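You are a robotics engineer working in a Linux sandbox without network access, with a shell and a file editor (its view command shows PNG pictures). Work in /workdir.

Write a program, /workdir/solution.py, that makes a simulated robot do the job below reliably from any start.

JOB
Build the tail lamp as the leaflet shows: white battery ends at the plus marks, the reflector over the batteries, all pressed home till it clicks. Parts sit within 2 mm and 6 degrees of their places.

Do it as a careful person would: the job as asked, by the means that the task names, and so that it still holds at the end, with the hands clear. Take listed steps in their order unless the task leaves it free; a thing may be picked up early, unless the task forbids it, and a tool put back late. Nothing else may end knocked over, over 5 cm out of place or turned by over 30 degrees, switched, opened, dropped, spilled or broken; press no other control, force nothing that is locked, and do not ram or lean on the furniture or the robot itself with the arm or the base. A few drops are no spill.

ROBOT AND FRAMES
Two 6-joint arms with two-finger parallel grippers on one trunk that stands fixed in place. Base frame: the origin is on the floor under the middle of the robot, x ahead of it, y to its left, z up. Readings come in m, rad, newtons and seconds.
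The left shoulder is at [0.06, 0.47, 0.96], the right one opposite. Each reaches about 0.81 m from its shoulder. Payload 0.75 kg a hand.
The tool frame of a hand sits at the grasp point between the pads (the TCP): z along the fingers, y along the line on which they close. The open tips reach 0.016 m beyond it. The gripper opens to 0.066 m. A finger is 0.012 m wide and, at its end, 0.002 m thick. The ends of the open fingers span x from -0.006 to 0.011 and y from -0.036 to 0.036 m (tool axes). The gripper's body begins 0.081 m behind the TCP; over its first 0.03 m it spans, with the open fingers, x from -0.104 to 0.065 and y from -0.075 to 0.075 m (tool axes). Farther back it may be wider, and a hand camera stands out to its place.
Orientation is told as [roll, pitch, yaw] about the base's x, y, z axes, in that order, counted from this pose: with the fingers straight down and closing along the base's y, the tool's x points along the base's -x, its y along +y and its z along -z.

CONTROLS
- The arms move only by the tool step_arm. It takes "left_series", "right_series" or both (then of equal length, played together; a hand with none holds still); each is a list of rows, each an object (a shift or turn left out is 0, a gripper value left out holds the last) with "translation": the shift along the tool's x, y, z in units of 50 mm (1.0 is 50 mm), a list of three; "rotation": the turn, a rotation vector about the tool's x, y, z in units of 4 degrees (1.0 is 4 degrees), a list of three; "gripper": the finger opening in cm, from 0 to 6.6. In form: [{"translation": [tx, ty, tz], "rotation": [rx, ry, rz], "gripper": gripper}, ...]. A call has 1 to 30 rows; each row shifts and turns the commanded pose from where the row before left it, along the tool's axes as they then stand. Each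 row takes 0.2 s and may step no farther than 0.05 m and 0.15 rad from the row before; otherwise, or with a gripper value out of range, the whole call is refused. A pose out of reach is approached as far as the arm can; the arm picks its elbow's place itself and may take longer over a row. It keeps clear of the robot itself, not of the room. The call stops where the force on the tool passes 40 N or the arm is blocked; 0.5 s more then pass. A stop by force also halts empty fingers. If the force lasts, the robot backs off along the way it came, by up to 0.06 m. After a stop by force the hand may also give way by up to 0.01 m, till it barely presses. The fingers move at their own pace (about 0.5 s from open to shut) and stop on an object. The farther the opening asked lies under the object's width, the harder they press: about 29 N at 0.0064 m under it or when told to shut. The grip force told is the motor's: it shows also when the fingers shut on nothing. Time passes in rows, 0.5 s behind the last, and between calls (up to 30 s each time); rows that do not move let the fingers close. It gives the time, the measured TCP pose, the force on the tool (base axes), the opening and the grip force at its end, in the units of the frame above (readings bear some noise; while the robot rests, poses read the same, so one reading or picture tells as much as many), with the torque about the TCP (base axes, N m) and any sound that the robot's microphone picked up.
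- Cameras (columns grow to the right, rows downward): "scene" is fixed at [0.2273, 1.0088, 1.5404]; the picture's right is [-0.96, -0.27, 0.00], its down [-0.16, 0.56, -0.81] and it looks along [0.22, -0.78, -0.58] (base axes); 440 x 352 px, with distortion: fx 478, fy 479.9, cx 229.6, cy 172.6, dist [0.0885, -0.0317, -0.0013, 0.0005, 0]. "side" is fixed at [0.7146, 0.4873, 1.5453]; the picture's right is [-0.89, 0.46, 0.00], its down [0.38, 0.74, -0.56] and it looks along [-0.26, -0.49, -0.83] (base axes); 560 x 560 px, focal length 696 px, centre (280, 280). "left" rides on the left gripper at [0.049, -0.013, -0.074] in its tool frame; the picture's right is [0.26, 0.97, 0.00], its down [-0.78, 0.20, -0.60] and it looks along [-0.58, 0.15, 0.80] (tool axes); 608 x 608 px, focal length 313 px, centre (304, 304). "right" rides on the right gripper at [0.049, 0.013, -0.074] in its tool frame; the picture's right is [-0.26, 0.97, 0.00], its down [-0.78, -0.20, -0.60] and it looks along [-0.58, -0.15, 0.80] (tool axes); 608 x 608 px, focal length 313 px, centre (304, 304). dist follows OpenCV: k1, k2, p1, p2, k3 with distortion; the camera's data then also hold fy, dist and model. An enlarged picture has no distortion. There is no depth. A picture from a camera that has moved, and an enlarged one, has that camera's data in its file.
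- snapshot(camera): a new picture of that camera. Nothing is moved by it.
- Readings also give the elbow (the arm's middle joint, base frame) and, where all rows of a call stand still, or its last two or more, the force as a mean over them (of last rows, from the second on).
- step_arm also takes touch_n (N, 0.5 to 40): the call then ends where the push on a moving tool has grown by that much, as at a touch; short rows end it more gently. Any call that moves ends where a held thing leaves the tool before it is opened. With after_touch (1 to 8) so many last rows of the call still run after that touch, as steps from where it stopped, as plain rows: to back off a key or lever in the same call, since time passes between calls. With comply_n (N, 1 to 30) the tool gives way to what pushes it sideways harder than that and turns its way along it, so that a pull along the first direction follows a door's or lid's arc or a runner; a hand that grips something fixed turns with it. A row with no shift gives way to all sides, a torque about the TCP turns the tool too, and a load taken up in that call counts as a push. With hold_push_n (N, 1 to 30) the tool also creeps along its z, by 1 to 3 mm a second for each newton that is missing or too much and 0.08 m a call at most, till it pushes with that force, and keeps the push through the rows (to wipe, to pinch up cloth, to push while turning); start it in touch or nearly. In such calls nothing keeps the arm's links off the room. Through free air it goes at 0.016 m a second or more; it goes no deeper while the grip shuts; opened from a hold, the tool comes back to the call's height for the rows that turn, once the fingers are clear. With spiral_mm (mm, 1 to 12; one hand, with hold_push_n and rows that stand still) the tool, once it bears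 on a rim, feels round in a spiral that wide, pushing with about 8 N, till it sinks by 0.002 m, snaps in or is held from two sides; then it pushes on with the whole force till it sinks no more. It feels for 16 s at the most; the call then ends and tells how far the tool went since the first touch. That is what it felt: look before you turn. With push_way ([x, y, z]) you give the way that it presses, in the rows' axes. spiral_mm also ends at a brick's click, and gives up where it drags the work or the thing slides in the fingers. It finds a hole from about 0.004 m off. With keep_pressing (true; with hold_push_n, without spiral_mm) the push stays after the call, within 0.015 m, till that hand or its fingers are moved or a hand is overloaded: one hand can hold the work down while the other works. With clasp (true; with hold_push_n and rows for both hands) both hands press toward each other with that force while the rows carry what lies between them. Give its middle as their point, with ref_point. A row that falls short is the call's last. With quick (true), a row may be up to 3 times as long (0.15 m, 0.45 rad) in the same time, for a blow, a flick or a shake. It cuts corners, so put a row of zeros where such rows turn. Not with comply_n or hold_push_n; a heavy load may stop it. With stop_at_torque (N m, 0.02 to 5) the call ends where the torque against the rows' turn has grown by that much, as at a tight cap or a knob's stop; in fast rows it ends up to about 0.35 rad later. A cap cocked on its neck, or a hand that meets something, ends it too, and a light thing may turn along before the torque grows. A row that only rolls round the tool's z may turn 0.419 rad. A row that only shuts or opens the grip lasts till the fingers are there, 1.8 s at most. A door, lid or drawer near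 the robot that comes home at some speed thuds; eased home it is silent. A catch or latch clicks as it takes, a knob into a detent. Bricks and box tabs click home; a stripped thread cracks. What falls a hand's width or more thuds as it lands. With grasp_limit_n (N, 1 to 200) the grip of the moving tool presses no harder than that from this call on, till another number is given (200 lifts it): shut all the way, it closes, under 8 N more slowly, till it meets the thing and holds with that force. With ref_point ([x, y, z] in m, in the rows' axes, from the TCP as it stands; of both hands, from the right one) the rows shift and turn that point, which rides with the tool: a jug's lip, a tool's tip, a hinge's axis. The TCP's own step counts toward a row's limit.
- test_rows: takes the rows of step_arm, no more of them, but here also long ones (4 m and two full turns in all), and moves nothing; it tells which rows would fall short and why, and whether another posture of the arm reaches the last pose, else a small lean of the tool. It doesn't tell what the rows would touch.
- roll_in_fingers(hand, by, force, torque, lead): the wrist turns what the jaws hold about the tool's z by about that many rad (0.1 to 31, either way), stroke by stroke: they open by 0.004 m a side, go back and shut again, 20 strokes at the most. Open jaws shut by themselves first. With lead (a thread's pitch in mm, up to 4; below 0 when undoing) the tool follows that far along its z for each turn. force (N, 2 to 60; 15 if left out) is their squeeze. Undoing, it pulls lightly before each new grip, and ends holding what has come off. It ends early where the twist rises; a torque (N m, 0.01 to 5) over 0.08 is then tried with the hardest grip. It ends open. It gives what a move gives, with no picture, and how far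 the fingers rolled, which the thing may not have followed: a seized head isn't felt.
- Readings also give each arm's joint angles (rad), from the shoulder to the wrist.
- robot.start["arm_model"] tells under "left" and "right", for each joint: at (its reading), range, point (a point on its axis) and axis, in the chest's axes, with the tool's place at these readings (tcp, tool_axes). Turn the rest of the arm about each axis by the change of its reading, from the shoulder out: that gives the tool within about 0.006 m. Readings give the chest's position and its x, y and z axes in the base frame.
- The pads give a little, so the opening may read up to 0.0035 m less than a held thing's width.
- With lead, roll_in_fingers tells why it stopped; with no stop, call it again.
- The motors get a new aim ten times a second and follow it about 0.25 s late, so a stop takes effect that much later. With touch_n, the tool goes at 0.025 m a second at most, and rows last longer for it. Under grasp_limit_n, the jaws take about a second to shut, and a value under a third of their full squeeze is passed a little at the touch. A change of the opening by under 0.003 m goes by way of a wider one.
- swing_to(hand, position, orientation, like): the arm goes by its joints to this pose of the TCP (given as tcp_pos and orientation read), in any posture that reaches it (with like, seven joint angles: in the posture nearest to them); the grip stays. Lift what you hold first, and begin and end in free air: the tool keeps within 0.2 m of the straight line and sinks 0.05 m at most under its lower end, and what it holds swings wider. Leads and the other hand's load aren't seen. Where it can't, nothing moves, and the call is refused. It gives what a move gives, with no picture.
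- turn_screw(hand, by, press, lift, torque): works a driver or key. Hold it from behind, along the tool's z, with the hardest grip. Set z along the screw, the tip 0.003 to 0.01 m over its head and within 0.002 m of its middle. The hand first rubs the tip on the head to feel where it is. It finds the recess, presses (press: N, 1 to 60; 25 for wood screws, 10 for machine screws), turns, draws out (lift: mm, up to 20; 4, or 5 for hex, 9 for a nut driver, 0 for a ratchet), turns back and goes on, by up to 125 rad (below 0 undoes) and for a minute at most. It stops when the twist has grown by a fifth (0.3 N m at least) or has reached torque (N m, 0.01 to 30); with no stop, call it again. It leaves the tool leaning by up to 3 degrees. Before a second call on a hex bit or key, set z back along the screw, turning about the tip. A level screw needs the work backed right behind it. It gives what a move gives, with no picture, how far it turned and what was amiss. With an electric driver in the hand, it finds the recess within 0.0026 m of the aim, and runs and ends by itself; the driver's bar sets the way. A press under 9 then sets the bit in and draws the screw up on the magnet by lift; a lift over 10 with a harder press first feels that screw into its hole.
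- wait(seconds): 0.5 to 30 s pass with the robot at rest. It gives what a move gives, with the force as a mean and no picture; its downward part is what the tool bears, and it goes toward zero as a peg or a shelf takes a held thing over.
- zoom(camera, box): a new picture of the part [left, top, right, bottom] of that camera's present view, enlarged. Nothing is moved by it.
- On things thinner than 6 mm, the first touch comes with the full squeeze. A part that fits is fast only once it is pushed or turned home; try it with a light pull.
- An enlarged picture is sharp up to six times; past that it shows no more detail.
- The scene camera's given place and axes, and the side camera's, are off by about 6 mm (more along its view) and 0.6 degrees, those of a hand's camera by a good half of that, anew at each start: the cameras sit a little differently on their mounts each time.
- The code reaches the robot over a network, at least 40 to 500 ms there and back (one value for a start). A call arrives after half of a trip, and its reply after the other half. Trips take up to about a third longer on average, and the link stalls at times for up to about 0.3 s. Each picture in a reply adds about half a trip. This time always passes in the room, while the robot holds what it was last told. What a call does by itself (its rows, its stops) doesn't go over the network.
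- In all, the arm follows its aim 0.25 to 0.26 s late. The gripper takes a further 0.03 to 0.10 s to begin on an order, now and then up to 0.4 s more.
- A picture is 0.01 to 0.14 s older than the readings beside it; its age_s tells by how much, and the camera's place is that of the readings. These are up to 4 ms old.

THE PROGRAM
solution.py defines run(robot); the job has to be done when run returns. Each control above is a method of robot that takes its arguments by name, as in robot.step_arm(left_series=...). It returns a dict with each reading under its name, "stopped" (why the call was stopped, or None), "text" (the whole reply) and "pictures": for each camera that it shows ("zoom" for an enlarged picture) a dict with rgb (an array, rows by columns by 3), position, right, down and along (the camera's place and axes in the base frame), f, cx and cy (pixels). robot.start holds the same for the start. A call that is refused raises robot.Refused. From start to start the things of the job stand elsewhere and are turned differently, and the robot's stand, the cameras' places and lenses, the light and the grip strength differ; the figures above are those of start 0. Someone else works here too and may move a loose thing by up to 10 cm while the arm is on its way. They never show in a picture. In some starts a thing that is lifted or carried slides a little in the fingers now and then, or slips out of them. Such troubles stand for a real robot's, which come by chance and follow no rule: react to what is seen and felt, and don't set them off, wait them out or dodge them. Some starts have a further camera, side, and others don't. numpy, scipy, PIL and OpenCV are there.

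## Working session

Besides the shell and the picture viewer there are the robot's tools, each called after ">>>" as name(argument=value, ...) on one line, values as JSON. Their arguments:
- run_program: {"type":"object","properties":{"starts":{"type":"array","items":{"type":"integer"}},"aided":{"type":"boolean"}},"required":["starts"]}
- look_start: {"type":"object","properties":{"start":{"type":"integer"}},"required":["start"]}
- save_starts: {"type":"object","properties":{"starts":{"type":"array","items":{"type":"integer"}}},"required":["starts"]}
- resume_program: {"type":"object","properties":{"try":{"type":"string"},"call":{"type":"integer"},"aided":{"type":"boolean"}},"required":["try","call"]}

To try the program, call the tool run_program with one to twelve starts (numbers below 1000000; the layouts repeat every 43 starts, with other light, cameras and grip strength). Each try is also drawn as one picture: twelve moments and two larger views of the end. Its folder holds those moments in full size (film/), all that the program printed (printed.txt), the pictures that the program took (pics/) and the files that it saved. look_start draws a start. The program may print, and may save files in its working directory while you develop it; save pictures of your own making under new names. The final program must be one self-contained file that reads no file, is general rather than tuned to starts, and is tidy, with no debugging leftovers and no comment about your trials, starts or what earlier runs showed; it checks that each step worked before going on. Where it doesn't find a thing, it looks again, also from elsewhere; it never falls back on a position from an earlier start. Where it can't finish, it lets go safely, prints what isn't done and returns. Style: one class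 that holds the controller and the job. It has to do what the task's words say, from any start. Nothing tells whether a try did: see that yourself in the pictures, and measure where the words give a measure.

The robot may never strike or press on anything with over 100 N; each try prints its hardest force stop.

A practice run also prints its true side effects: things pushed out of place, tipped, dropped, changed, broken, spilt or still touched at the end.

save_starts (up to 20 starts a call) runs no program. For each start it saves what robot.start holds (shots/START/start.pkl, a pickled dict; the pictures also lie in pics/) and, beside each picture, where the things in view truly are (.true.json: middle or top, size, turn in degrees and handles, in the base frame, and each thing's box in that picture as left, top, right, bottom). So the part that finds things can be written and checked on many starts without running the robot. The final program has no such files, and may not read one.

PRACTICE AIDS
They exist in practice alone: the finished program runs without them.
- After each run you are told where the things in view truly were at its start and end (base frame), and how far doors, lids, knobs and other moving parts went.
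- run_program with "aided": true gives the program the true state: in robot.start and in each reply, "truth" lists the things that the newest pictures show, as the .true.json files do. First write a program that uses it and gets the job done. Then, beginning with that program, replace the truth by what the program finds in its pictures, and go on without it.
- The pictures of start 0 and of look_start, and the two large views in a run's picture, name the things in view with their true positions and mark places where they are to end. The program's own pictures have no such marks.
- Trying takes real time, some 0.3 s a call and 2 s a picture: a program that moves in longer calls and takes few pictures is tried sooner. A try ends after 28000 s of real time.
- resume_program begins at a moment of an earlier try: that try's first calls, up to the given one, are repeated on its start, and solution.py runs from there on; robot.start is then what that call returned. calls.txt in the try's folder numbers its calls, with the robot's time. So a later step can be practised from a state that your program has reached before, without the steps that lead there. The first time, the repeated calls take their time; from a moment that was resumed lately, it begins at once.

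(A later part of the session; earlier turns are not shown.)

>>> run_program(starts=[16,2])

```text
start 16: the program ran to its end; ended at 873 s after 353 calls; force stops 0; side effects: none; picture: runs/019_start16/film.png
truly, at the start (base frame, m): lamp base middle [0.326, 0.064, 0.749], turned 109.0 degrees; mirror block middle [0.469, 0.212, 0.745], turned -13.0 degrees; white seal middle [0.367, 0.263, 0.759], turned -62.0 degrees; green battery middle [0.322, -0.076, 0.757], turned -77.0 degrees; green battery middle [0.366, -0.066, 0.757], turned 103.0 degrees; circuit board middle [0.277, 0.253, 0.763], turned -62.0 degrees; red lens middle [0.502, -0.019, 0.753], turned -41.0 degrees; red reflector middle [0.307, 0.197, 0.761], turned -62.0 degrees; ribbed board middle [0.344, -0.071, 0.748], turned -77.0 degrees; dome nut middle [0.526, 0.433, 0.756], turned -90.0 degrees; ribbed board middle [0.335, 0.246, 0.749], turned -62.0 degrees; amber reflector middle [0.63, 0.433, 0.78], turned 0.0 degrees; pedal end plate middle [0.576, 0.465, 0.759], turned -90.0 degrees; dome nut middle [0.526, 0.497, 0.756], turned -90.0 degrees; peg board middle [0.608, 0.465, 0.752], turned -90.0 degrees; amber reflector middle [0.63, 0.497, 0.78], turned 0.0 degrees
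truly, at the end (base frame, m): lamp base middle [0.341, 0.045, 0.749], turned 107.0 degrees; mirror block middle [0.33, 0.079, 0.759], turned -73.0 degrees; white seal middle [0.341, 0.046, 0.746], turned -73.0 degrees; green battery middle [0.36, 0.027, 0.755], turned 108.0 degrees; green battery middle [0.335, 0.02, 0.754], turned 108.0 degrees; circuit board middle [0.333, 0.073, 0.757], turned 107.0 degrees; red lens middle [0.341, 0.045, 0.761], turned 107.0 degrees; red reflector middle [0.348, 0.021, 0.775], turned -73.0 degrees; ribbed board middle [0.335, 0.246, 0.749], turned -62.0 degrees; dome nut middle [0.526, 0.433, 0.756], turned -90.0 degrees; dome nut middle [0.526, 0.497, 0.756], turned -90.0 degrees; pedal end plate middle [0.576, 0.465, 0.759], turned -90.0 degrees; dust cap middle [0.498, 0.62, 0.75], turned -90.0 degrees; ribbed board middle [0.342, -0.071, 0.748], turned -77.0 degrees; amber reflector middle [0.63, 0.433, 0.78], turned 0.0 degrees; peg board middle [0.608, 0.465, 0.752], turned -90.0 degrees
 1.9203846918602803
 308    bear 6 z 746.1 [ 3.4 -5.8  8.5]
      [call 309 heard snap stopped None ]
 309    bear 12 z 745.5 [-0.8 -0.3 12.2]
 312    grip 64.0 -> 64.0
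 315   seating 0.54/160[1.5 0.4 0.  0.  0.4 0.8] 0.56/674[-0.1 -0.1  0.9  0.8 -1.3 -0.1] 0.56/674[-0.1 -0.1 -3.   0.8 -1.3 -0.1] OFF [-0.1 -0.1  1.   0.8 -1.3 -0.1]
 316   sight base far True 0.53/826[ 0.2  0.   0.1  0.6 -1.1 -0.1] 0.53/829[4.5 4.2 0.1 0.3 0.2 3.1] (346 48 737.5 108°)
 316  ACCEPT None clicks 4 clock 779.7
 316 MOVE reflector left x0 yaw0 lean-0 heel0 w44 from (307 199 756.6 119°) to None clock 779.7
 318   sight base far True 0.60/578[ 0.6 -0.1 -0.  -0.5 -0.   0.1] 0.40/586[ 7.   1.3 -0.2 -0.8  0.1  3.2] (346 49 737.6 108°)
 320   sight reflector far True 0.61/233[-0.7 -1.   0.4 -0.3 -0.1  0.2] 0.61/233[-0.7 -1.   0.4 -0.4 -0.4 -0.9] (308 199 757.1 119°)
 322   sight reflector near True 0.60/232[ 0.5  0.3 -0.3  0.1  0.2  0. ] (308 200 756.8 119°)
 323    grip 58.0 -> 58.3
 325    grip 0.0 -> 43.0
 327   held 0.64/199[ 0.1 -0.1 -0.1  0.2  0.1  0.1] width 43.0
 329   cmp 0.56/199[ 0.1  0.1  0.  -0.1  0.   0.1] 0.59/207[ 0.3 -0.  -0.4 -0.2  0.   0. ] REL [-0.  -0.4 18.6  0.2  0.1 -0.4]
 331   cmp 0.53/199[ 0. -0. -0.  0.  0. -0.] 0.53/230[-0.  -0.   0.3 -0.1 -0.  -0. ] REL [-1.1 -1.6  5.7 -1.9  1.4  0.3]
 335   cmp 0.45/198[ 0.1  0.   0.2 -0.1 -0.   0. ] 0.53/199[ 1.   0.   2.   0.5 -2.2 -0.2] 0.57/178[ 1.   1.6 -0.2  0.1 -0.1 -0.3] REL [ 1.2  0.6  4.3  0.4 -1.9 -0. ]
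 335   lowered 4.323078159194192
 337   cmp 0.37/199[-0.  -0.  -0.1 -0.1 -0.1  0. ] 0.54/198[-1.   0.  -1.8 -0.6  2.   0.2] 0.58/197[-0.1 -0.1  0.1 -0.1 -0.   0. ] REL [ 0.1  0.2 11.  -0.1 -0.2  0.2]
 338    home True 1 [ 0.3 -0.1 -0.7  0.1  0.  -0.2] q3 1.17
 340   cmp 0.54/198[-0.  -0.  -0.1  0.   0.   0. ] 0.53/230[-0.1  0.   0.1 -0.1  0.  -0. ] REL [-1.2 -1.3  6.5 -2.2  1.5  0.1]
 344   cmp 0.54/198[-0.   0.   0.1 -0.   0.  -0. ] 0.56/178[ 1.   1.5 -0.2  0.  -0.  -0.6] REL [ 0.5  0.5  1.8 -0.1  0.4  0.4]
 344   lowered 1.8460032342700878
      [call 345 heard snap stopped None ]
 345    bear 6 z 769.1 [ 0.9 -1.5  8.1]
 348    grip 50.0 -> 50.2
 351   seating 0.63/314[-0.8 -0.1 -0.  -0.1  0.1  0.1] 0.66/188[ 0.4  0.2  1.7  0.4 -0.1  0.3] 0.59/233[1.  0.1 3.1 0.6 0.2 0.1] OFF [1.  0.1 5.1 0.6 0.2 0.1]
 352   sight base far True 0.55/681[ 0.6  0.  -0.2 -0.2  0.2  0.1] 0.34/670[ 3.2  1.3 -0.5 -1.   0.5  2.4] (342 49 737.3 107°)
 352  ACCEPT None clicks 5 clock 860.7
The lamp is built.
 353 END clock 872.7

start 2: the program ran to its end; ended at 1290 s after 543 calls; force stops 0; side effects: none; picture: runs/019_start2/film.png
truly, at the start (base frame, m): lamp base middle [0.426, 0.121, 0.749], turned -5.0 degrees; mirror block middle [0.273, -0.094, 0.745], turned -164.0 degrees; white seal middle [0.536, 0.246, 0.759], turned -83.0 degrees; green battery middle [0.325, -0.006, 0.757], turned -80.0 degrees; green battery middle [0.369, 0.001, 0.757], turned 100.0 degrees; circuit board middle [0.448, 0.269, 0.763], turned -83.0 degrees; red lens middle [0.452, 0.004, 0.753], turned 81.0 degrees; red reflector middle [0.456, 0.206, 0.761], turned -83.0 degrees; dome nut middle [0.526, 0.433, 0.756], turned -90.0 degrees; ribbed board middle [0.347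, -0.003, 0.748], turned -80.0 degrees; amber reflector middle [0.63, 0.433, 0.78], turned 0.0 degrees; pedal end plate middle [0.576, 0.465, 0.759], turned -90.0 degrees; dome nut middle [0.526, 0.497, 0.756], turned -90.0 degrees; ribbed board middle [0.5, 0.242, 0.749], turned -83.0 degrees; amber reflector middle [0.63, 0.497, 0.78], turned 0.0 degrees; peg board middle [0.608, 0.465, 0.752], turned -90.0 degrees
truly, at the end (base frame, m): lamp base middle [0.436, 0.132, 0.749], turned -11.0 degrees; mirror block middle [0.47, 0.125, 0.759], turned 169.0 degrees; white seal middle [0.435, 0.132, 0.746], turned -11.0 degrees; green battery middle [0.411, 0.124, 0.755], turned -11.0 degrees; green battery middle [0.416, 0.149, 0.754], turned -11.0 degrees; circuit board middle [0.464, 0.127, 0.757], turned -11.0 degrees; red lens middle [0.436, 0.132, 0.761], turned -11.0 degrees; red reflector middle [0.41, 0.137, 0.775], turned -11.0 degrees; dome nut middle [0.526, 0.433, 0.756], turned -90.0 degrees; dome nut middle [0.526, 0.497, 0.756], turned -90.0 degrees; ribbed board middle [0.5, 0.242, 0.749], turned -83.0 degrees; pedal end plate middle [0.576, 0.465, 0.759], turned -90.0 degrees; amber reflector middle [0.63, 0.433, 0.78], turned 0.0 degrees; peg board middle [0.608, 0.465, 0.752], turned -90.0 degrees; amber reflector middle [0.63, 0.497, 0.78], turned 0.0 degrees
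486   cmp 0.56/198[-0.1 -0.2  0.2  0.4  0.5  0.1] 0.51/455[ 0.7 -0.2  0.5 -0.2 -0.3 -0. ] REL [ 0.3  1.4 18.7  0.6  0.7 -0.2]
 488   cmp 0.44/199[ 0.   0.1 -0.  -0.2 -0.2 -0. ] 0.44/199[ 0.   0.1 -0.  -0.4 -0.3 -0.1] 0.51/491[-0.2 -0.1  0.2  0.   0.1 -0.1] REL [ 1.7  1.7  7.   1.9 -2.   0. ]
 492   cmp 0.32/198[-0.  -0.1  0.   0.1 -0.2  0. ] 0.44/195[-3.   0.1  2.3  0.5 -7.6  0.3] 0.64/389[ 0.7 -1.9 -0.3 -0.3  0.   0.9] REL [-3.1 -0.5  4.1  0.4 -8.2  0. ]
 492   lowered 4.14099333044892
 494   cmp 0.40/194[-0.9  0.  -0.  -0.   0.2 -0. ] 0.65/346[-0.1 -0.1  0.2 -0.   0.1 -0. ] REL [-4.3 -0.4 13.   0.3 -8.   0.1]
 496    home True 2 [ 0.5  0.  -1.1  0.5  0.9  0.1] q3 1.28
 507    home False 10 [-2.   1.2 -0.6  0.   0.5 -0.1] q3 1.26
 508   cmp 0.10/194[ 0.1  0.  -0.  -0.  -0.  -0. ] 0.32/195[ 3.9 -0.3 -3.1 -0.5 -1.6 -0.3] 0.32/357[ 0.6  1.9 -0.2 -0.1  0.1 -0.7] 0.64/351[-4.6  2.1 -0.2  0.3 -0.2 -0.8] REL [12.3 -2.   3.9  1.4 -3.7  0.6]
 517    home True 9 [ 0.2 -0.3  0.1 -0.3 -0.4 -0.2] q3 1.27
 518   cmp 0.24/196[ 0.   0.1 -0.  -0.   0.  -0. ] 0.35/195[ 0.   0.4  3.4  0.1  0.1 -0. ] 0.14/333[-3.5 -1.3  0.   0.  -0.1 -0.9] 0.67/316[-8.8  5.1  0.1  0.1  0.1 -1.1] REL [10.  -3.4  9.2  2.5 -1.5  1.3]
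 520    home True 2 [-0.4 -0.3 -0.1 -0.1 -0.4 -0.2] q3 1.33
 521   cmp 0.28/195[ 0.4 -0.1 -0.  -0.   0.  -0.2] 0.50/203[-2.1 -1.7  1.4  0.4  1.3 -0.2] 0.73/226[ 0.6 -0.4 -0.2 -0.  -0.1 -0. ] REL [-0.7  0.4  7.7  2.8 -0.1  0.1]
 525    home True 4 [ 0.3  0.1 -0.9 -0.1 -0.2  0.1] q3 1.36
 526   cmp 0.20/203[-0.2 -0.  -0.1 -0.1  0.  -0. ] 0.39/197[ 2.4  1.5 -4.1 -0.2  1.9  0.5] 0.13/327[ 0.8 -0.6  1.1 -0.  -0.2 -0.4] 0.70/296[ 3.3  1.6 -0.2  0.1 -0.1 -3.2] REL [0.4 0.1 3.1 2.1 0.4 3.6]
 530    home True 4 [ 0.1 -0.3  0.6 -0.   0.1  0.2] q3 1.39
 531   cmp 0.41/198[ 0.1  0.  -0.1 -0.1  0.  -0.1] 0.68/471[ 1.4  0.1  0.1  0.  -0.2 -0.2] REL [ 0.2  1.7  5.3  2.1 -1.7 -0.1]
      [call 534 heard snap stopped None ]
 535   cmp 0.43/197[-0.1 -0.1  0.   0.1  0.3 -0.1] 0.70/428[-0.8  1.   0.2 -0.1  0.1  0.7] REL [-0.  -0.2  0.7  0.6  0.1 -0.5]
 535   lowered 0.7164859498418573
 538    grip 50.0 -> 50.0
 541   seating 0.69/566[ 0.1  0.5 -0.2 -0.  -0.1 -0.1] 0.61/188[-0.5 -0.3  1.7  0.3 -1.1 -0.5] 0.61/188[-0.6 -0.3 -0.2  0.2 -1.1 -0.5] OFF [-0.6 -0.3  1.8  0.2 -1.1 -0.5]
 542   sight base far True 0.59/926[-0.3  0.6 -0.6  0.8  0.  -0. ] 0.35/920[-2.2 -2.1 -0.7  0.7  0.7  5.1] (432 138 739.8 -10°)
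 542  ACCEPT None clicks 5 clock 1280.1
The lamp is built.
 543 END clock 1289.5
```

```bash
cd /workdir && ls -la --time-style=full-iso runs/019_start16/printed.txt runs/019_start2/printed.txt solution.py runs/018_start16/printed.txt; sed -n '/MOVE mirror/,$p' runs/019_start16/printed.txt | cut -c1-200 | head -90
```

```text
-rw-r--r-- 1 agent agent 192101 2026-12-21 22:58:39.736558262 +0000 runs/018_start16/printed.txt
-rw-r--r-- 1 agent agent  16574 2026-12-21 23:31:32.944640964 +0000 runs/019_start16/printed.txt
-rw-r--r-- 1 agent agent  22795 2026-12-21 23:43:00.772669792 +0000 runs/019_start2/printed.txt
-rw-r--r-- 1 agent agent  77116 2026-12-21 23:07:19.676580054 +0000 solution.py
 155 MOVE mirror block left x0 yaw0 lean-0 heel0 w37 from (470 212 738.9 167°) to None clock 375.6
 157   sight base far True 0.46/1523[-1.9 -0.3  1.  -0.   0.2  0.2] 0.46/1523[ 1.2 -0.2  1.  -0.2  0.2  4. ] (333 60 737.7 109°)
 159   sight mirror block far True 0.65/263[-2.  -1.9 -1.  -0.2  0.4  0.2] 0.65/263[-0.1  1.1 -1.  -0.4  0.6  2.7] (471 215 738.2 168°)
 161    home True 1 [-1.1  1.   0.8  0.   0.2 -0. ] q3 1.51
 162   sight mirror block near True 0.60/246[ 0.6 -0.4 -0.5  0.6 -0.2 -0.1] (470 215 737.9 168°)
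 163    grip 51.0 -> 50.9
 164    home True 1 [ 0.2 -0.2  0.  -0.1 -0.1  0.2] q3 1.51
 166    grip 0.0 -> 36.3
 168   held 0.51/210[ 0.1 -0.1  0.2  0.1 -0.3 -0.1] width 36.3
 170   cmp 0.68/209[ 0.1  0.   0.2  0.   0.1 -0. ] 0.42/767[-0.  -0.   0.1 -0.1  0.2  0. ] REL [-0.2 -5.  22.3 -0.5 -0.3  0.2]
 172    home True 2 [ 0.6  0.3  0.6  0.5  0.5 -0.1] q3 1.63
 177    home True 4 [ 0.2 -0.1  0.2 -0.  -0.2 -0.5] q3 1.65
 178   cmp 0.74/210[ 0.1  0.   0.1  0.1  0.  -0. ] 0.41/844[ 0.3  0.4 -0.3  0.1 -0.1 -0. ] REL [-0.4 -0.2 10.9 -0.   0.3  0.5]
 181   cmp 0.75/210[-0.  -0.  -0.  -0.   0.1 -0. ] 0.39/1005[ 0.6 -0.5 -0.  -0.   0.1  0.2] REL [ 0.7  0.6  0.5 -0.1  0.  -0.1]
 181   lowered 0.5406135846087466
 182    bear 6 z 751.2 [ 1.9 -2.   9.4]
 183    bear 12 z 751.0 [ 2.8 -2.9 13.9]
 184    bear 19 z 750.9 [-0.2  0.1 20.3]
 185    bear 26 z 750.7 [ 1.2 -1.  27.4]
 188    grip 43.0 -> 43.1
 191   seating 0.42/1366[-0.4  0.3  0.6 -0.2 -0.   0.3] 0.78/263[ 0.8  0.6  1.2  0.6  0.4 -0.3] 0.78/263[ 0.9  0.6 -7.   0.6  0.3 -0.2] OFF [ 0.8  0.6  1.2  0.6  0.4 -0.3]
 192   sight base far True 0.43/1651[ 0.6 -0.1 -0.9 -0.5  0.3  0.1] 0.43/1651[ 3.7  0.1 -0.9 -0.9  0.5  4.3] (331 64 736.9 109°)
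 192  ACCEPT None clicks 3 clock 459.7
 192 MOVE seal left x0 yaw0 lean-0 heel0 w58 from (367 265 756.6 119°) to None clock 459.7
 194   sight base far True 0.41/1590[-0.3  0.5  0.8  0.  -0.3  0. ] 0.41/1590[ 2.8  0.7  0.8 -0.7  0.1  4.4] (331 63 737.6 109°)
 196   sight seal far True 0.67/672[-1.1 -1.7  1.1  0.1  0.1  0.1] 0.67/672[ 1.2  0.4  1.2 -0.2  0.  -0.9] (369 265 757.7 119°)
 198   sight seal near True 0.66/655[ 0.6  0.1 -0.8  0.2 -0.   0. ] (368 266 756.9 119°)
 201    home True 3 [ 0.8  0.6 -0.2 -0.1 -0.  -0. ] q3 2.03
 203    grip 0.0 -> 56.9
 205   held 0.54/637[ 0.2 -0.   1.  -0.8  0.2 -0.1] width 56.9
 207   cmp 0.58/637[ 0.  -0.   0.   0.1  0.  -0. ] 0.35/1353[ 0.2  0.1 -0.2  0.  -0.  -0.1] 0.35/1353[ 0.2  0.1 -0.2  0.  -0.  -0.1] REL [ 1.5 -1.8 23.2 -0.2 -0.   0.3]
 212    home True 4 [-0.3 -0.3 -1.3 -0.2  0.7  0.1] q3 1.51
 213   cmp 0.63/637[-0.   0.   0.  -0.1 -0.   0. ] 0.38/1367[ 0.5 -0.3 -0.3 -0.2  0.1  0.2] REL [ 1.2  2.1 12.8 -2.7  0.5 -0.2]
 217   cmp 0.59/635[-0.   0.   0.1 -0.2 -1.2 -0. ] 0.20/1104[-1.8 -3.7  0.3  0.1 -0.2 -0.3] 0.42/1208[-9.2 -3.7  0.6 -0.   0.8 -0.3] REL [ 0.1  1.3  5.6 -0.4 -1.1  0.1]
 217   lowered 5.5713687435980725
 219   cmp 0.64/635[-0.  -0.   0.   0.1 -0.2  0. ] 0.38/1339[-1.  -0.7  0.5 -0.2  0.3 -0. ] REL [-1.8  1.1 13.4 -0.  -1.2  0.2]
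 220    home True 1 [-0.2 -1.8  2.2  0.1  0.7 -0.1] q3 1.46
 225    home True 4 [-0.5 -0.5 -0.4 -0.3  0.1 -0.2] q3 1.52
 226   cmp 0.63/635[ 0. -0.  0.  0. -0.  0.] 0.39/1395[-0.3 -0.2 -0.5 -0.1  0.2 -0.3] REL [ 2.2  2.2 12.  -2.6  1.   0.6]
 230   cmp 0.60/635[ 0.   0.   0.1 -0.1 -1.6 -0. ] 0.22/1268[-4.8 -2.   3.4 -1.9 -2.   0.4] 0.41/1207[-7.  -2.5 -0.2  0.1 -0.3 -1. ] REL [ 1.   0.3  6.1 -0.3 -0.7  0.8]
 230   lowered 6.073617451100971
 232   cmp 0.63/636[ 0.  -0.  -0.   0.2 -0.3  0. ] 0.35/1443[-1.  -0.1 -0.7  0.4 -1.  -0.2] 0.36/1415[-1.1 -0.1  0.3  0.2  0.1  0. ] REL [ 0.7  0.5 13.9 -0.1 -1.1  0.8]
 233    home True 1 [ 1.2 -0.6  0.7  0.3  0.2 -0.3] q3 1.45
 236    home True 2 [ 0.5 -0.2 -0.7 -0.4 -0.1 -0.2] q3 1.51
 237   cmp 0.62/663[ 0.  0.  0. -0. -0. -0.] 0.22/1364[-1.  -1.8 -0.4  0.  -0.1 -0.5] 0.39/1272[ 2.  -1.9 -0.1 -0.6 -0.1 -0.5] REL [-1.   3.5 12.1 -2.1  1.5  0.7]
 241    home True 4 [ 0.5 -0.3 -0.4 -0.2  0.4  0.1] q3 1.51
 242   cmp 0.65/664[ 0. -0. -0. -0. -0.  0.] 0.37/1429[ 0.2  0.4 -0.3  0.3  0.2  0.1] REL [ 0.8  1.5 11.9 -3.1  0.8 -0.2]
 246   cmp 0.46/635[ 0.1  0.   0.1 -0.   0.  -0.1] 0.42/1273[-3.9 -1.5 -0.1 -0.2 -0.2 -0.1] REL [-0.2 -0.3  2.5  0.2  0.7 -0.2]
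 246   lowered 2.5233856129560794
 247    bear 6 z 744.9 [-2.5  2.8  8.3]
 248    bear 12 z 744.4 [-1.5  2.9 13.9]
 249    bear 19 z 744.0 [ 4.9 -6.2 20.8]
 250    bear 26 z 743.8 [-1.  -0.3 25. ]
 253    grip 64.0 -> 63.7
 256   seating 0.45/1432[0.3 1.8 0.4 0.4 0.1 0.3] 0.73/242[-0.3 -0.3  0.2  0.6 -1.3 -0.2] 0.30/518[-0.2 -0.7 -1.3 -2.3 -1.   0.1] OFF [-0.3 -0.3  0.2  0.6 -1.3 -0.2]
 257   sight base far True 0.45/1690[ 0.8  0.1 -1.2 -0.6 -0.2 -0. ] 0.45/1690[ 0.1  1.3 -1.2 -1.4  1.2  2.6] (345 49 736.8 108°)
 257  ACCEPT None clicks 3 clock 644.7
 257 MOVE lens left x-20 yaw180 lean24 heel0 w58 from (505 -15 736.9 -40°) to (433 139 737.7 80°) clock 644.7
 259   sight lens far True 0.56/662[ 0.9 -0.1  0.9 -0.3 -0.3 -0.1] 0.35/707[-8.5 -2.2 -3.7 -0.5 -1.4  4.4] (505 -16 737.1 -40°)
 261    home True 1 [-0.3 -0.1 -0.3 -0.1  0.   0.1] q3 1.05
 262   sight lens near True 0.54/678[ 0.   0.4 -0.   0.  -0.   0.1] (505 -15 736.9 -40°)
 264    grip 0.0 -> 57.2
 266   held 0.50/664[-0.1 -0.   0.1 -0.1  0.1 -0.4] width 57.2
 266  put_down (433 139 737.7 80°)
 269   held 0.49/664[-0.1  0.1  0.   0.2  0.1 -0. ] width 57.2
 272    home True 3 [ 0.3  0.1 -0.4 -0.  -0.1 -0.4] q3 0.98
 275    grip 68.0 -> 66.1
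 278   sight lens far True 0.56/678[-0.3 -0.6 -1.1 -0.5 -0.2 -0. ] 0.28/678[-1.  -2.7 -1.2 -0.8  0.1  4.9] (433 141 736.8 80°)
 278 MOVE lens left x20 yaw0 lean8 heel0 w58 from (433 141 736.8 80°) to None clock 697.8
 281   sight base far True 0.46/1957[-2.6 -0.6  0.2 -0.3  1.6 -0. ] 0.46/1957[ 0.6 -0.5  0.3 -0.8  2.1  2.6] (345 47 737.3 108°)
 283   sight lens far True 0.56/675[-2.1  0.1 -0.2  0.2 -1.   0. ] 0.30/675[-6.8  3.4  0.6 -1.8 -1.4 -8.6] (433 140 737.6 80°)
 285    home True 1 [-0.8  0.3 -0.1  0.   0.2 -0.1] q3 1.54
 286   sight lens near True 0.55/674[ 0.4  0.   0.4  0.4  1.1 -0. ] (433 140 738.0 80°)
 289    home True 3 [-0.   1.  -0.8  0.1  0.1 -0. ] q3 1.54
 291    grip 0.0 -> 57.0
 293   held 0.51/662[-0.4 -0.1  0.1  0.1  0.1  0. ] width 57.0
 295   cmp 0.51/661[-0. -0. -0. -0.  0.  0.] 0.36/152[ 0.3  0.  -0.9  0.   0.2  0. ] REL [ 2.2 -0.9 18.9 -0.3 -0.5  0. ]
 300    home True 4 [ 0.1 -0.1  0.6  0.  -0.1  0.2] q3 1.69
 301   cmp 0.54/661[ 0. -0.  0. -0. -0.  0.] 0.46/155[ 2.1 -1.1 -0.1 -0.   0.  -0.2] REL [-0.6  2.6  8.2 -2.8  1.3  0. ]
 302    home True 1 [ 0.4  0.3 -0.5 -0.1  0.3  0. ] q3 1.69
 303   cmp 0.53/661[-0.   0.  -0.  -0.1  0.  -0. ] 0.46/136[ 0.2 -0.2  0.   0.   0.  -0. ] REL [ 0.9  1.5  9.2 -2.7  1.   0. ]
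 307   cmp 0.52/661[ 0.  -0.  -0.   0.1 -0.1  0. ] 0.68/32[-6.  -0.   0.3 -0.  -0.1 -0. ] REL [ 1.  -1.2  1.9 -0.   0.4  0.2]
 307   lowered 1.9203846918602803
 308    bear 6 z 746.1 [ 3.4 -5.8  8.5]
      [call 309 heard snap stopped None ]
 309    bear 12 z 745.5 [-0.8 -0.3 12.2]
 312    grip 64.0 -> 64.0
 315   seating 0.54/160[1.5 0.4 0.  0.  0.4 0.8] 0.56/674[-0.1 -0.1  0.9  0.8 -1.3 -0.1] 0.56/674[-0.1 -0.1 -3.   0.8 -1.3 -0.1] OFF [-0.1 -0.1  1.   0.8 -1.3 -0.1]
 316   sight base far True 0.53/826[ 0.2  0.   0.1  0.6 -1.1 -0.1] 0.53/829[4.5 4.2 0.1 0.3 0.2 3.1] (346 48 737.5 108°)
 316  ACCEPT None clicks 4 clock 779.7
```

```bash
cd /workdir && sed -n '/SURVEY/,/MOVE reflector/p' runs/019_start2/printed.txt | grep -v "home True [12] \|grip \| bear" | cut -c1-200
```

```text
  51 SURVEY base(423 114 737.0 -4°) battery(367 -6 754.5 100°) battery(323 -14 754.6 -80°) circuit board(445 262 754.1 -82°) mirror block(272 -102 737.7 16°) seal(532 240 755.8 98°) lens(449 -2 736.2 
  51 MOVE battery left x0 yaw180 lean-0 heel0 w14 from (367 -6 754.5 100°) to None clock 99.5
  54   sight base far True 0.43/1431[-0.6  2.6 -1.4 -0.1 -0.3  0.3] 0.43/1431[ 2.5 -2.4 -1.4 -0.1 -0.3 -4.1] (423 118 738.8 -4°)
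  56   sight battery far True 0.44/158[-0.7  0.8  0.1 -0.  -0.6 -0.3] 0.44/158[-0.6  0.8  0.1  0.  -0.9 -4.9] (366 -4 756.5 100°)
  58   sight battery near True 0.39/159[ 0.8  0.  -0.1  0.   0.1  0.2] (366 -3 756.7 100°)
  65   held 0.52/105[ 0.1  0.1  0.7 -0.   1.2  0.2] width 12.9
  68   cmp 0.51/106[ 0.  -0.2 -0.   0.  -0.1  0.2] 0.42/649[ 0.2  0.4 -0.2 -0.1 -0.2  0.1] REL [-0.2 -1.7 28.4 -0.1 -0.3  0.2]
  73    home True 4 [ 0.1 -0.1  0.4  0.  -0.2 -0.4] q3 1.53
  74   cmp 0.53/105[-0.   0.  -0.  -0.  -0.1  0.1] 0.41/679[ 0.   0.4 -0.  -0.1  0.   0. ] REL [-0.1 -0.3 13.5  0.1  0.1  0.6]
  77   cmp 0.50/105[ 0.   0.  -0.1 -0.  -0.1  0.1] 0.40/694[ 0.6 -0.6 -0.2 -0.1 -0.  -0. ] REL [-0.1 -0.3  4.6  0.1 -0.1  0.3]
  77   lowered 4.589376359771051
      [call 79 heard snap stopped None ]
  85   seating 0.44/1334[-0.3  0.9  0.3 -0.  -0.1  0.1] 0.56/148[-0.9 -0.1  2.6  0.   1.8  0.1] 0.58/148[-2.3 -0.6 -5.3  0.  -0.2 -0.3] OFF [-2.3 -0.6  6.2  0.  -0.2 -0.3]
  86   sight base far True 0.43/1366[-0.3  0.3 -0.5  0.1  0.   0. ] 0.43/1366[-1.2 -0.7 -0.5 -0.2 -0.4 -4.1] (423 119 738.4 -4°)
  86  ACCEPT None clicks 1 clock 180.0
  86 MOVE battery left x0 yaw180 lean-0 heel0 w14 from (322 -12 756.5 -80°) to None clock 180.0
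  88   sight base far True 0.46/1425[-0.1 -0.4  1.1 -0.1  0.3 -0. ] 0.46/1425[-1.1 -1.4  1.1 -0.3 -0.1 -4.1] (423 119 739.5 -4°)
  90   sight battery far True 0.38/158[-1.9 -1.3  0.4  0.   0.5  0.1] 0.38/158[ 0.2  0.3  1.2 -0.   1.6 -4.3] (322 -8 758.4 -79°)
  92   sight battery near True 0.36/159[-0.7 -0.   0.4 -0.   0.5 -0.2] (322 -8 759.3 -79°)
  96    home True 3 [ 0.   0.9 -0.4 -0.1 -0.1 -0.3] q3 1.01
 100   held 0.33/107[-0.2 -0.1 -0.4  0.  -0.6  0.2] 0.36/106[ 0.1  0.2 -1.6  0.  -4.  -0.3] width 13.0
 102   cmp 0.41/106[-0.1 -0.3  0.1 -0.   0.1  0.1] 0.44/578[-0.3 -0.   0.  -0.1 -0.  -0. ] REL [-2.3 -2.8 24.9 -0.2  0.5  0.1]
 107    home True 3 [ 0.5  0.2 -0.  -0.3 -0.  -0. ] q3 1.35
 108   cmp 0.40/106[-0.2 -0.1  0.2  0.  -0.1  0.1] 0.43/629[ 0.   0.2 -0.  -0.1  0.1  0. ] REL [-0.7 -0.5 14.   0.4 -0.1  0.1]
 111   cmp 0.36/107[ 0.1  0.1 -0.1 -0.   0.1  0.1] 0.42/645[ 0.5 -0.8 -0.1  0.1 -0.1 -0.1] REL [-0.  -0.1  4.5 -0.   0.1  0.3]
 111   lowered 4.500961772759707
      [call 112 heard snap stopped None ]
 118   seating 0.44/1246[-1.   2.8  0.2  0.1  0.1 -0.7] 0.45/145[-0.2 -0.   1.4 -0.   0.4  0.3] 0.49/147[-1.8 -0.6 -3.3 -0.  -0.   0.1] OFF [-1.8 -0.6  8.2 -0.  -0.   0.1]
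 119   sight base far True 0.45/1317[-0.4  0.3 -0.5  0.   0.1 -0. ] 0.45/1317[-1.4 -0.7 -0.5 -0.   0.  -4.8] (422 124 740.0 -5°)
 119  ACCEPT None clicks 2 clock 242.6
 119 MOVE circuit board left x0 yaw180 lean-0 heel0 w38 from (444 268 757.5 -82°) to None clock 242.6
 121   sight base far True 0.46/852[ 1.2 -1.1  0.8 -0.2 -0.2  0. ] 0.46/852[ 0.1 -2.2  0.8 -0.2 -0.2 -4.7] (423 123 740.7 -5°)
 123   sight circuit board far True 0.58/376[-0.9  1.5  0.2  0.6 -0.3  0.3] 0.58/376[ 1.3  1.1  0.2  0.8 -0.4 -6.9] (445 270 757.9 -82°)
 125   sight circuit board near True 0.55/392[-0.5 -0.5  0.2 -0.  -0.   0.1] (444 270 758.0 -82°)
 130   held 0.50/339[ 0.1  0.1  0.6 -0.9 -0.4 -0. ] width 37.1
 132   cmp 0.53/338[-0.1 -0.   0.  -0.1  0.3  0. ] 0.43/365[ 0.3 -0.3  0.2  0.1 -0.1  0. ] REL [-1.   4.7 17.4  0.3  1.2 -0.2]
 137    home True 3 [ 0.  -0.   0.6 -0.1  0.2  0. ] q3 1.22
 138   cmp 0.51/339[-0.1 -0.   0.2 -0.   0.   0.1] 0.43/361[ 0.1 -0.1  0.4 -0.2 -0.  -0. ] REL [-0.2  0.   6.5  0.3 -0.2  0.1]
 140   cmp 0.53/338[-0.  -0.   0.2  0.1 -0.1 -0. ] 0.44/408[-0.6  0.3 -0.3 -0.1 -0.2  0. ] REL [-0.2 -0.2  1.2  0.3  0.3  0. ]
 140   lowered 1.207084033652057
      [call 141 heard snap stopped None ]
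 147   seating 0.48/617[ 1.  -2.2  0.2 -0.  -0.   0.1] 0.63/392[-0.1 -0.1  0.9 -0.  -0.  -0. ] 0.63/392[-0.2 -0.2 -3.9 -0.1  0.1 -0. ] OFF [-0.1 -0.1  0.9 -0.  -0.  -0. ]
 148   sight base far True 0.51/1059[-0.3  0.3 -0.4  0.3  0.  -0. ] 0.51/1059[-1.3 -0.7 -0.4  0.  -0.2 -4.8] (423 123 740.5 -5°)
 148  ACCEPT None clicks 3 clock 301.1
 148 MOVE mirror block left x0 yaw90 lean16 heel0 w22 from (272 -95 740.9 16°) to None clock 301.1
 150   sight base far True 0.49/1434[ 1.6 -1.6  1.  -0.2 -0.6  0.2] 0.49/1433[ 0.5  1.3  1.  -0.2 -0.8 -4.6] (424 121 741.7 -5°)
 152   sight mirror block far True 0.69/271[-0.9 -1.4  2.  -0.1  0.1  0.2] 0.69/271[-0.5  2.1  2.  -0.3  0.   1.3] (271 -95 742.0 16°)
 155   sight mirror block near True 0.64/270[ 0.1  0.1 -0.2 -0.2 -0.9  0.1] (271 -95 741.7 16°)
 161   held 0.49/197[-0.  -0.4  0.6 -0.1  0.5 -0.2] width 20.7
 163   cmp 0.59/197[-0.   0.1  0.1 -0.1  0.   0.1] 0.45/1159[ 0.3 -0.6  0.3 -0.2 -0.3  0.1] REL [-3.4 -3.8 25.1 -0.6  0.6 -0. ]
 167   cmp 0.61/197[-0.   0.1  0.1  0.  -0.  -0. ] 0.43/981[ 0.2  0.1 -0.  -0.1  0.  -0. ] REL [ 0.2 -0.5 10.8  0.1 -0.2  0. ]
 170   cmp 0.62/197[ 0.   0.  -0.   0.2 -0.  -0. ] 0.43/854[ 0.7 -0.8  0.6 -0.1  0.  -0.4] REL [ 0.4 -0.   1.8  0.  -0.4  0.2]
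 170   lowered 1.8102960981959821
 180   seating 0.47/1241[-1.6  5.9 -0.7  0.2 -0.  -1.9] 0.70/269[ 0.1  0.8  0.7  0.  -1.3 -1.2] 0.69/270[ 0.   1.2 -7.1  0.4 -1.5 -1.2] OFF [ 0.1  0.8  0.7  0.  -1.3 -1.2]
 181   sight base far True 0.46/1550[-0.6  0.2 -0.8 -0.1  0.2 -0. ] 0.46/1550[-1.6 -0.7 -0.8 -0.2 -0.3 -6.9] (422 128 739.9 -7°)
 181  ACCEPT None clicks 3 clock 372.9
 181 MOVE seal left x0 yaw180 lean-0 heel0 w58 from (530 248 759.1 -82°) to None clock 372.9
 183   sight base far True 0.45/1434[ 0.1  0.8  0.6 -0.1  0.2 -0. ] 0.45/1434[-0.9 -0.2  0.6 -0.3 -0.  -6.9] (422 129 740.5 -7°)
 185   sight seal far True 0.65/657[-0.4  1.   1.   0.2  0.2  0. ] 0.65/657[ 0.5 -0.1  1.   0.4  0.1 -2.1] (531 248 760.0 -82°)
 187   sight seal near True 0.66/622[-0.1  0.2 -0.3 -0.  -0.   0.1] (531 249 759.7 -82°)
 193   held 0.54/594[-0.2  0.   1.6  1.1 -0.1  0. ] width 56.8
 195   cmp 0.55/594[ 0.  0. -0. -0. -0.  0.] 0.39/1226[ 0.2  0.2  0.3 -0.3 -0.  -0.1] REL [-0.2  2.1 22.6  0.4 -0.1  0. ]
 198   cmp 0.58/594[ 0.  -0.   0.   0.1  0.1 -0. ] 0.38/1276[ 0.   0.3 -0.1  0.2 -0.2  0.2] REL [-1.5 -2.4 12.1  3.1 -1.2 -0.2]
 200   cmp 0.59/594[ 0.   0.   0.  -0.  -0.1 -0. ] 0.38/1266[-0.1 -0.1 -0.2  0.2 -0.1  0. ] REL [-1.5 -1.9 10.6  3.3 -1.3 -0.2]
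 204   cmp 0.52/594[-0.  -0.   0.1  0.1  0.4 -0. ] 0.39/1163[ 2.9 -1.1  0.  -0.3 -0.1 -0. ] REL [-1.5 -1.3  6.8  0.5  0.2  0. ]
 204   lowered 6.769533606567194
 206   cmp 0.63/593[-0.   0.  -0.1 -0.1  0.2  0. ] 0.37/1367[-0.4  0.5  0.3  0.   0.3  0.1] REL [-2.9  0.3 14.2  1.1  0.6 -0.2]
 212    home True 4 [-0.5 -0.6 -0.5 -0.4  0.2 -0. ] q3 1.39
 213   cmp 0.60/594[ 0. -0. -0.  0.  0.  0.] 0.39/1345[ 0.2  0.   0.   0.  -0.1  0.1] REL [-1.2 -1.  11.7  3.3 -1.4 -0. ]
 217   cmp 0.52/593[-0.  -0.   0.1  0.1  0.4 -0. ] 0.39/1149[ 4.4 -0.9 -0.5 -0.1 -0.2 -0.7] REL [-1.4 -0.8  6.8  0.3  0.3  0.6]
 217   lowered 6.8302575412743725
 219   cmp 0.59/592[-0.   0.  -0.  -0.1  0.2  0. ] 0.37/1324[0.3 0.4 0.4 0.1 0.3 0.3] REL [-1.8 -0.2 14.9  0.3  0.3  0.3]
 226    home True 5 [-0.2 -0.4  0.  -0.  -0.2  0.3] q3 1.38
 227   cmp 0.61/592[ 0. -0.  0.  0. -0. -0.] 0.39/1276[ 0.1  0.3 -0.   0.2 -0.1  0.2] REL [-1.4 -1.3 11.2  2.8 -1.  -0.5]
 231   cmp 0.53/592[-0.2 -0.1  0.1 -0.4  0.3 -0.1] 0.41/1137[ 2.5  0.6 -0.3 -0.3 -0.2 -0.1] REL [-0.3 -2.   7.   0.   0.3 -0.2]
 231   lowered 7.004155804052889
 233   cmp 0.59/593[-0.1  0.1  0.  -0.4  0.1  0. ] 0.36/1334[-0.8  0.4  0.3  0.1  0.3  0.4] REL [-2.3 -1.  14.8 -0.1  0.9 -0.4]
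 238   cmp 0.59/593[ 0.1 -0.   0.1 -0.  -0.  -0. ] 0.38/1271[ 0.3  0.2  0.   0.2 -0.1  0.1] REL [-1.9 -2.1 11.3  3.  -1.  -0.3]
 242   cmp 0.47/590[-0.2 -0.   0.1  0.   0.  -0. ] 0.39/1105[ 2.9 -0.4 -0.1 -0.1  0.1  0.1] REL [ 0.3  0.4  4.1 -0.  -0.1 -0. ]
 242   lowered 4.091669005608844
 252   seating 0.51/1247[ 0.1  0.   0.1  0.4 -0.2  0.3] 0.70/205[ 0.1  0.3  0.8 -0.1  0.2  0. ] 0.70/205[ 0.1  0.3 -5.4 -0.3  0.3  0. ] OFF [ 0.1  0.3  0.8 -0.1  0.2  0. ]
 253   sight base far True 0.52/1557[-0.4  0.5 -0.6  0.8  0.1  0.1] 0.52/1557[-1.3 -0.5 -0.6  0.9 -0.3 -6. ] (435 128 740.0 -6°)
 253  ACCEPT None clicks 3 clock 530.0
 253 MOVE lens left x20 yaw0 lean16 heel0 w58 from (448 6 739.1 81°) to (452 12 740.5 120°) clock 530.0
 255   sight lens far True 0.54/676[-1.4 -2.3  2.2 -0.   0.3  0.1] 0.23/676[-6.5  3.9  1.7 -2.3 -0.6 -5.4] (450 5 740.4 82°)
 257   sight lens near True 0.52/674[-0.2 -0.4  0.4 -0.1  0.  -0. ] (451 6 740.2 82°)
 261   held 0.50/625[-0.1 -0.2 -0.  -0.2 -0.1 -0.1] width 56.9
 261  put_down (452 12 740.5 120°)
 263   held 0.51/626[ 0.  -0.1 -0.  -0.1 -0.1  0. ] width 56.9
 270   sight lens far True 0.57/676[-0.4  0.1 -0.4  0.5  0.5 -0. ] 0.57/676[ 2.7 -0.6 -0.4  0.5  0.5  0.1] (451 12 739.8 120°)
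 270 MOVE lens left x20 yaw0 lean8 heel0 w58 from (451 12 739.8 120°) to None clock 569.4
 273   sight base far True 0.52/1885[ 0.3  0.7  1.2  0.5 -0.6 -0. ] 0.52/1885[ 3.3 -0.4  1.2  0.9 -0.8 -6. ] (436 129 740.1 -6°)
 276   sight lens far True 0.57/674[ 0.6  0.1 -0.4  0.  -0.1  0. ] 0.57/674[ 0.2  1.5 -0.4  0.2  0.2  0.2] (451 12 739.3 120°)
 278   sight lens near True 0.56/674[-0.1  0.1  0.2  0.2  0.2 -0. ] (451 12 739.5 120°)
 284   held 0.54/666[ 0.5  0.1  0.  -0.2 -0.1 -0.9] width 57.3
 287   cmp 0.51/667[ 0.   0.1  0.2  0.1  0.1 -0. ] 0.52/287[ 0.   0.1  0.6 -0.2 -0.1  0.2] REL [-3.7 -1.9 19.2  0.2  0.8  0. ]
 292   cmp 0.50/667[-0.  -0.  -0.  -0.1 -0.   0. ] 0.00/0[-1.7 -0.2 -0.4 -0.1 -0.1 -0.1] 0.12/164[ 2.8  0.4  0.2 -0.  -0.   3.1] REL None
 292   lowered raised
Trying again: the lamp is not where it was.
 292  put_down (451 12 739.5 120°)
 295   held 0.52/632[ 1.4 -0.1 -1.9  0.4 -4.   0.6] width 57.2
 303   sight lens far True 0.56/674[-0.   0.2  0.   0.4  0.3 -0.1] 0.56/674[ 3.  -0.5  0.   0.4  0.3  0.2] (451 11 739.4 120°)
 307   cand base 0.52/2177 0.38/2285 0.13/2119 0.17/2072 | (435 128 740.8 -6°)1.14
 311   cand base 0.56/2171 0.24/2153 0.20/2107 0.17/2051 | (435 129 740.8 -6°)1.18
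 317   cand base 0.14/1728 0.13/2051 | 
 321   cand base 0.58/1995 0.27/2111 0.03/1611 0.03/1564 | (435 130 739.3 -6°)1.20
 323 SURVEY base(435 130 740.8 -6°) table 740.2 clock 722.6
 323 MOVE lens left x32 yaw0 lean8 heel0 w58 from (451 12 740.2 120°) to None clock 722.6
 327   sight base far True 0.51/2051[ 0.8  0.5  0.2  0.2 -0.7  0. ] 0.26/1732[ 3.8 -0.3 -0.2 -4.6 -0.5 -4. ] (436 130 741.0 -6°)
 330   sight lens far True 0.56/675[-0.   0.3 -0.3  0.1  0.1  0. ] 0.56/675[ 3.1 -0.3 -0.3  0.3  0.3  0.3] (451 12 739.8 120°)
 332   sight lens near True 0.57/674[ 0.2 -0.2  0.1 -0.   0.1  0. ] (451 13 739.8 120°)
 337    home True 4 [ 1.   0.9 -1.   0.2 -0.1 -0.2] q3 1.10
 340   held 0.53/666[-0.2 -0.1  0.4 -0.2 -0.1 -0.2] width 57.4
      [call 341 heard None stopped stopped in row 8 (left hand): the held thing left the tool; the commanded pose is now the measured one ]
Trying again: the lens is not in the fingers.
 348   cand lens 0.11/717 0.25/785 0.29/778 0.32/751 | 
 352   cand lens 0.56/785 0.28/787 0.29/753 0.26/751 | (447 24 738.3 121°)1.46
 356   cand lens 0.29/780 0.24/751 0.14/408 0.07/449 | 
 360   cand lens 0.25/661 0.27/669 | 
 364   cand lens 0.66/720 0.36/722 0.25/505 0.22/598 | (447 24 738.9 121°)1.48
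 367   cand lens 0.04/494 0.04/638 | 
 367 SURVEY lens(448 24 739.2 121°) table 740.1 clock 818.0
 367 MOVE lens left x32 yaw0 lean-0 heel0 w58 from (448 24 739.2 121°) to None clock 818.0
 371   sight base far True 0.51/2120[ 1.1  0.2  0.2 -0.  -0.5  0.1] 0.51/2124[ 4.2 -0.9  0.2  0.8 -0.7 -5.7] (437 130 741.3 -6°)
 374   sight lens far True 0.57/674[ 0.   0.   0.3  0.4 -0.   0. ] 0.57/674[ 3.1 -0.6  0.3  0.3  0.1  1.1] (448 24 739.6 121°)
 376   sight lens near True 0.55/674[ 0.1 -0.   0.4  0.1  0.1  0. ] (447 24 740.1 121°)
 382   held 0.56/670[-0.  -0.1  0.4 -0.5  0.  -0.3] width 57.4
 385   cmp 0.54/671[ 0.1  0.   0.1  0.1 -0.   0. ] 0.58/164[ 0.7 -0.1  0.5 -0.1 -0.2 -0. ] REL [-1.4  0.2 20.   0.   0.1  0.2]
 392    home True 6 [ 0.5 -0.5  0.2  0.1 -0.1 -0.1] q3 1.20
 393   cmp 0.52/671[ 0.  -0.   0.  -0.1 -0.   0. ] 0.48/153[ 1.8 -0.4 -0.2  0.   0.1  0.1] REL [-0.8  2.4  8.6 -2.9  1.3  0. ]
 396   cmp 0.53/671[ 0.1 -0.   0.   0.  -0.1 -0. ] 0.00/0[ 0.9  0.7 -0.3 -0.2 -0.1  0. ] 0.12/96[ 1.3  2.7 -0.3  0.   0.2  1.4] REL None
 396   lowered raised
Trying again: the lamp is not where it was.
 396  put_down (447 24 740.1 121°)
 399   held 0.55/670[-0.1  0.  -0.2 -0.   0.  -0. ] width 57.4
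 407   sight lens far True 0.58/674[-0.2  0.  -0.3  0.3  0.1 -0.1] 0.58/674[ 2.9 -0.6 -0.3  0.3  0.1  1.3] (448 23 739.8 121°)
 411   cand base 0.51/2210 0.38/2278 0.20/2183 0.17/2071 | (437 130 742.2 -6°)1.15
 416   cand base 0.54/2176 0.40/2327 0.23/2025 0.17/2016 0.18/1848 0.17/1968 | (438 129 741.6 -6°)1.17
 419   cand base 0.56/1490 0.28/1420 | (438 129 741.6 -6°)0.88
 423   cand base 0.11/1649 0.13/1905 | 
 427   cand base 0.58/1994 0.39/2002 0.04/1586 0.03/1569 | (439 130 740.4 -6°)1.20
 429 SURVEY base(438 130 741.6 -6°) table 740.8 clock 993.6
 429 MOVE lens left x20 yaw0 lean8 heel0 w58 from (449 23 740.5 121°) to None clock 993.6
 433   sight base far True 0.50/2173[-0.2  0.5 -0.  -0.1 -0.7  0.1] 0.26/1765[ 2.9 -0.2 -0.1 -5.2 -0.6 -4.1] (438 130 741.8 -6°)
 436   sight lens far True 0.57/674[-0.6 -0.1 -0.   0.2  0.2  0.1] 0.57/674[ 2.5 -0.7 -0.   0.3  0.3  1.4] (449 23 740.5 121°)
 439   sight lens near True 0.57/674[ 0.   0.   0.3  0.1  0.1 -0. ] (449 23 740.8 121°)
 444   held 0.53/655[ 0.2 -0.3 -0.  -0.2 -0.1  0.1] width 57.1
 447   cmp 0.27/660[ 1.1 -0.4 -0.3 -0.  -0.2  0.1] 0.51/654[ 1.7  0.1 -2.   0.1 -4.4 -0. ] 0.49/160[-0.3  0.2  0.3 -0.1  0.2  0.1] REL [ 0.7 -2.  17.8 -0.1 -4.7  0. ]
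 456    home True 6 [-0.2 -0.3  0.7  0.1  0.3  0.1] q3 0.97
 457   cmp 0.49/654[ 0. -0.  0. -0. -0. -0.] 0.38/157[ 2.3 -0.7 -0.1 -0.   0.  -0.7] REL [-0.6  2.5  8.1 -2.9  0.9  0.7]
 460   cmp 0.50/654[-0. -0. -0. -0.  0. -0.] 0.49/110[-0.1  0.6 -0.  -0.  -0.  -0. ] REL [ 1.4  1.1  9.4 -2.8  1.3  0. ]
 464   cmp 0.50/654[ 0.  0. -0.  0. -0.  0.] 0.40/151[-0.3 -0.4 -0.3  0.   0.1 -0. ] REL [-0.9 -0.3  0.5 -0.4  0.2  0.4]
 464   lowered 0.5003037411449546
      [call 465 heard snap stopped None ]
 471   seating 0.17/159[ 1.3  1.1 -0.6  0.   0.3 -0.1] 0.52/643[-2.  -1.6 -0.5 -0.3 -0.3  0.3] 0.52/651[-2.  -1.6 -4.5 -0.2 -0.3  0.3] OFF [-2.  -1.6 -0.5 -0.2 -0.3  0.3]
 472   sight base far True 0.47/827[-2.6 -1.5 -1.5 -0.2  0.   0.2] 0.47/827[-3.8  5.8 -1.6  0.5  0.5 -6.3] (438 129 739.6 -6°)
 472  ACCEPT None clicks 4 clock 1100.9
 472 MOVE reflector left x0 yaw180 lean-0 heel0 w44 from (452 210 758.6 -82°) to None clock 1100.9
```

```bash
cd /workdir && sed -n 50,125p runs/019_start16/calls.txt | cut -c1-150; ls runs/019_start16 | head -30; ls runs/019_start16/pics | wc -l; for r in runs/01[3-9]_*; do echo $r $(stat -c %y $r/printed.txt | cut -c12-19) $(wc -l < $r/calls.txt) $(tail -1 $r/calls.txt | cut -c1-60); done
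```

```text
50 116.3 s zoom
51 118.8 s zoom
52 130.0 s step_arm
53 130.3 s zoom
54 135.8 s step_arm
55 136.0 s zoom
56 139.2 s step_arm
57 142.5 s step_arm
58 145.3 s step_arm
59 145.5 s zoom
60 147.8 s step_arm
61 149.5 s step_arm
62 151.3 s step_arm
63 152.9 s step_arm
64 155.1 s step_arm
65 157.9 s step_arm
66 161.1 s step_arm
67 162.7 s step_arm
68 165.5 s step_arm
69 165.8 s zoom
70 168.9 s step_arm
71 169.2 s zoom
72 171.9 s step_arm
73 174.5 s step_arm
74 177.3 s step_arm
75 177.6 s zoom
76 180.6 s step_arm
77 183.8 s step_arm
78 184.0 s zoom
79 186.1 s step_arm
80 188.1 s step_arm
81 190.1 s step_arm
82 191.3 s step_arm
83 192.9 s step_arm
84 195.1 s step_arm
85 197.6 s step_arm
86 197.9 s zoom
87 200.1 s zoom
88 207.9 s step_arm
89 208.2 s zoom
90 218.3 s step_arm
91 223.1 s step_arm
92 223.3 s zoom
93 226.4 s step_arm
94 226.7 s zoom
95 228.9 s step_arm
96 231.1 s step_arm
97 232.7 s step_arm
98 235.6 s step_arm
99 236.1 s zoom
100 243.5 s step_arm
101 248.8 s step_arm
102 249.1 s zoom
103 252.5 s step_arm
104 254.4 s step_arm
105 257.9 s step_arm
106 261.0 s step_arm
107 263.4 s step_arm
108 265.9 s step_arm
109 268.7 s step_arm
110 271.9 s step_arm
111 275.3 s step_arm
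112 277.2 s step_arm
113 277.5 s zoom
114 281.8 s step_arm
115 284.2 s step_arm
116 284.5 s zoom
117 286.8 s step_arm
118 288.6 s step_arm
119 289.7 s step_arm
120 291.7 s step_arm
121 293.9 s step_arm
122 295.5 s step_arm
123 295.8 s zoom
124 297.6 s zoom
125 310.9 s step_arm
calls.txt
d0053_sight_base.jpg
d0055_sight_battery.jpg
d0059_sight_battery.jpg
d0069_held.jpg
d0071_cmp.jpg
d0075_cmp.jpg
d0078_cmp.jpg
d0086_seating.jpg
d0087_sight_base.jpg
d0089_sight_base.jpg
d0092_sight_battery.jpg
d0094_sight_battery.jpg
d0099_held.jpg
d0102_cmp.jpg
d0113_cmp.jpg
d0116_cmp.jpg
d0123_seating.jpg
d0124_sight_base.jpg
d0127_sight_base.jpg
d0130_sight_circuit_board.jpg
d0132_sight_circuit_board.jpg
d0137_held.jpg
d0140_cmp.jpg
d0145_cmp.jpg
d0147_cmp.jpg
d0154_seating.jpg
d0155_sight_base.jpg
d0157_sight_base.jpg
d0159_sight_mirror_block.jpg
252
runs/013_start16 16:57:03 12 12 20.5 s test_rows
runs/014_start16 17:20:25 394 394 890.7 s step_arm
runs/015_start16 18:13:14 583 583 2107.7 s snapshot
runs/016_start0 18:20:25 18 18 38.1 s step_arm
runs/016_start5 18:20:27 18 18 45.0 s step_arm
runs/017_start0 18:23:04 18 18 38.1 s step_arm
runs/017_start1 18:23:02 18 18 36.4 s step_arm
runs/017_start2 18:22:41 18 18 37.4 s step_arm
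runs/017_start3 18:23:01 18 18 35.4 s step_arm
runs/017_start4 18:22:40 18 18 43.2 s step_arm
runs/017_start5 18:23:29 18 18 45.7 s step_arm
runs/017_start6 18:23:27 18 18 36.8 s step_arm
runs/017_start7 18:22:41 18 18 37.7 s step_arm
runs/017_start8 18:22:41 18 18 41.5 s step_arm
runs/017_start9 18:23:00 18 18 35.8 s step_arm
runs/018_start16 22:58:39 4480 4480 9728.8 s step_arm
runs/019_start16 23:31:32 353 353 872.7 s step_arm
runs/019_start2 23:43:00 543 543 1289.5 s step_arm
```

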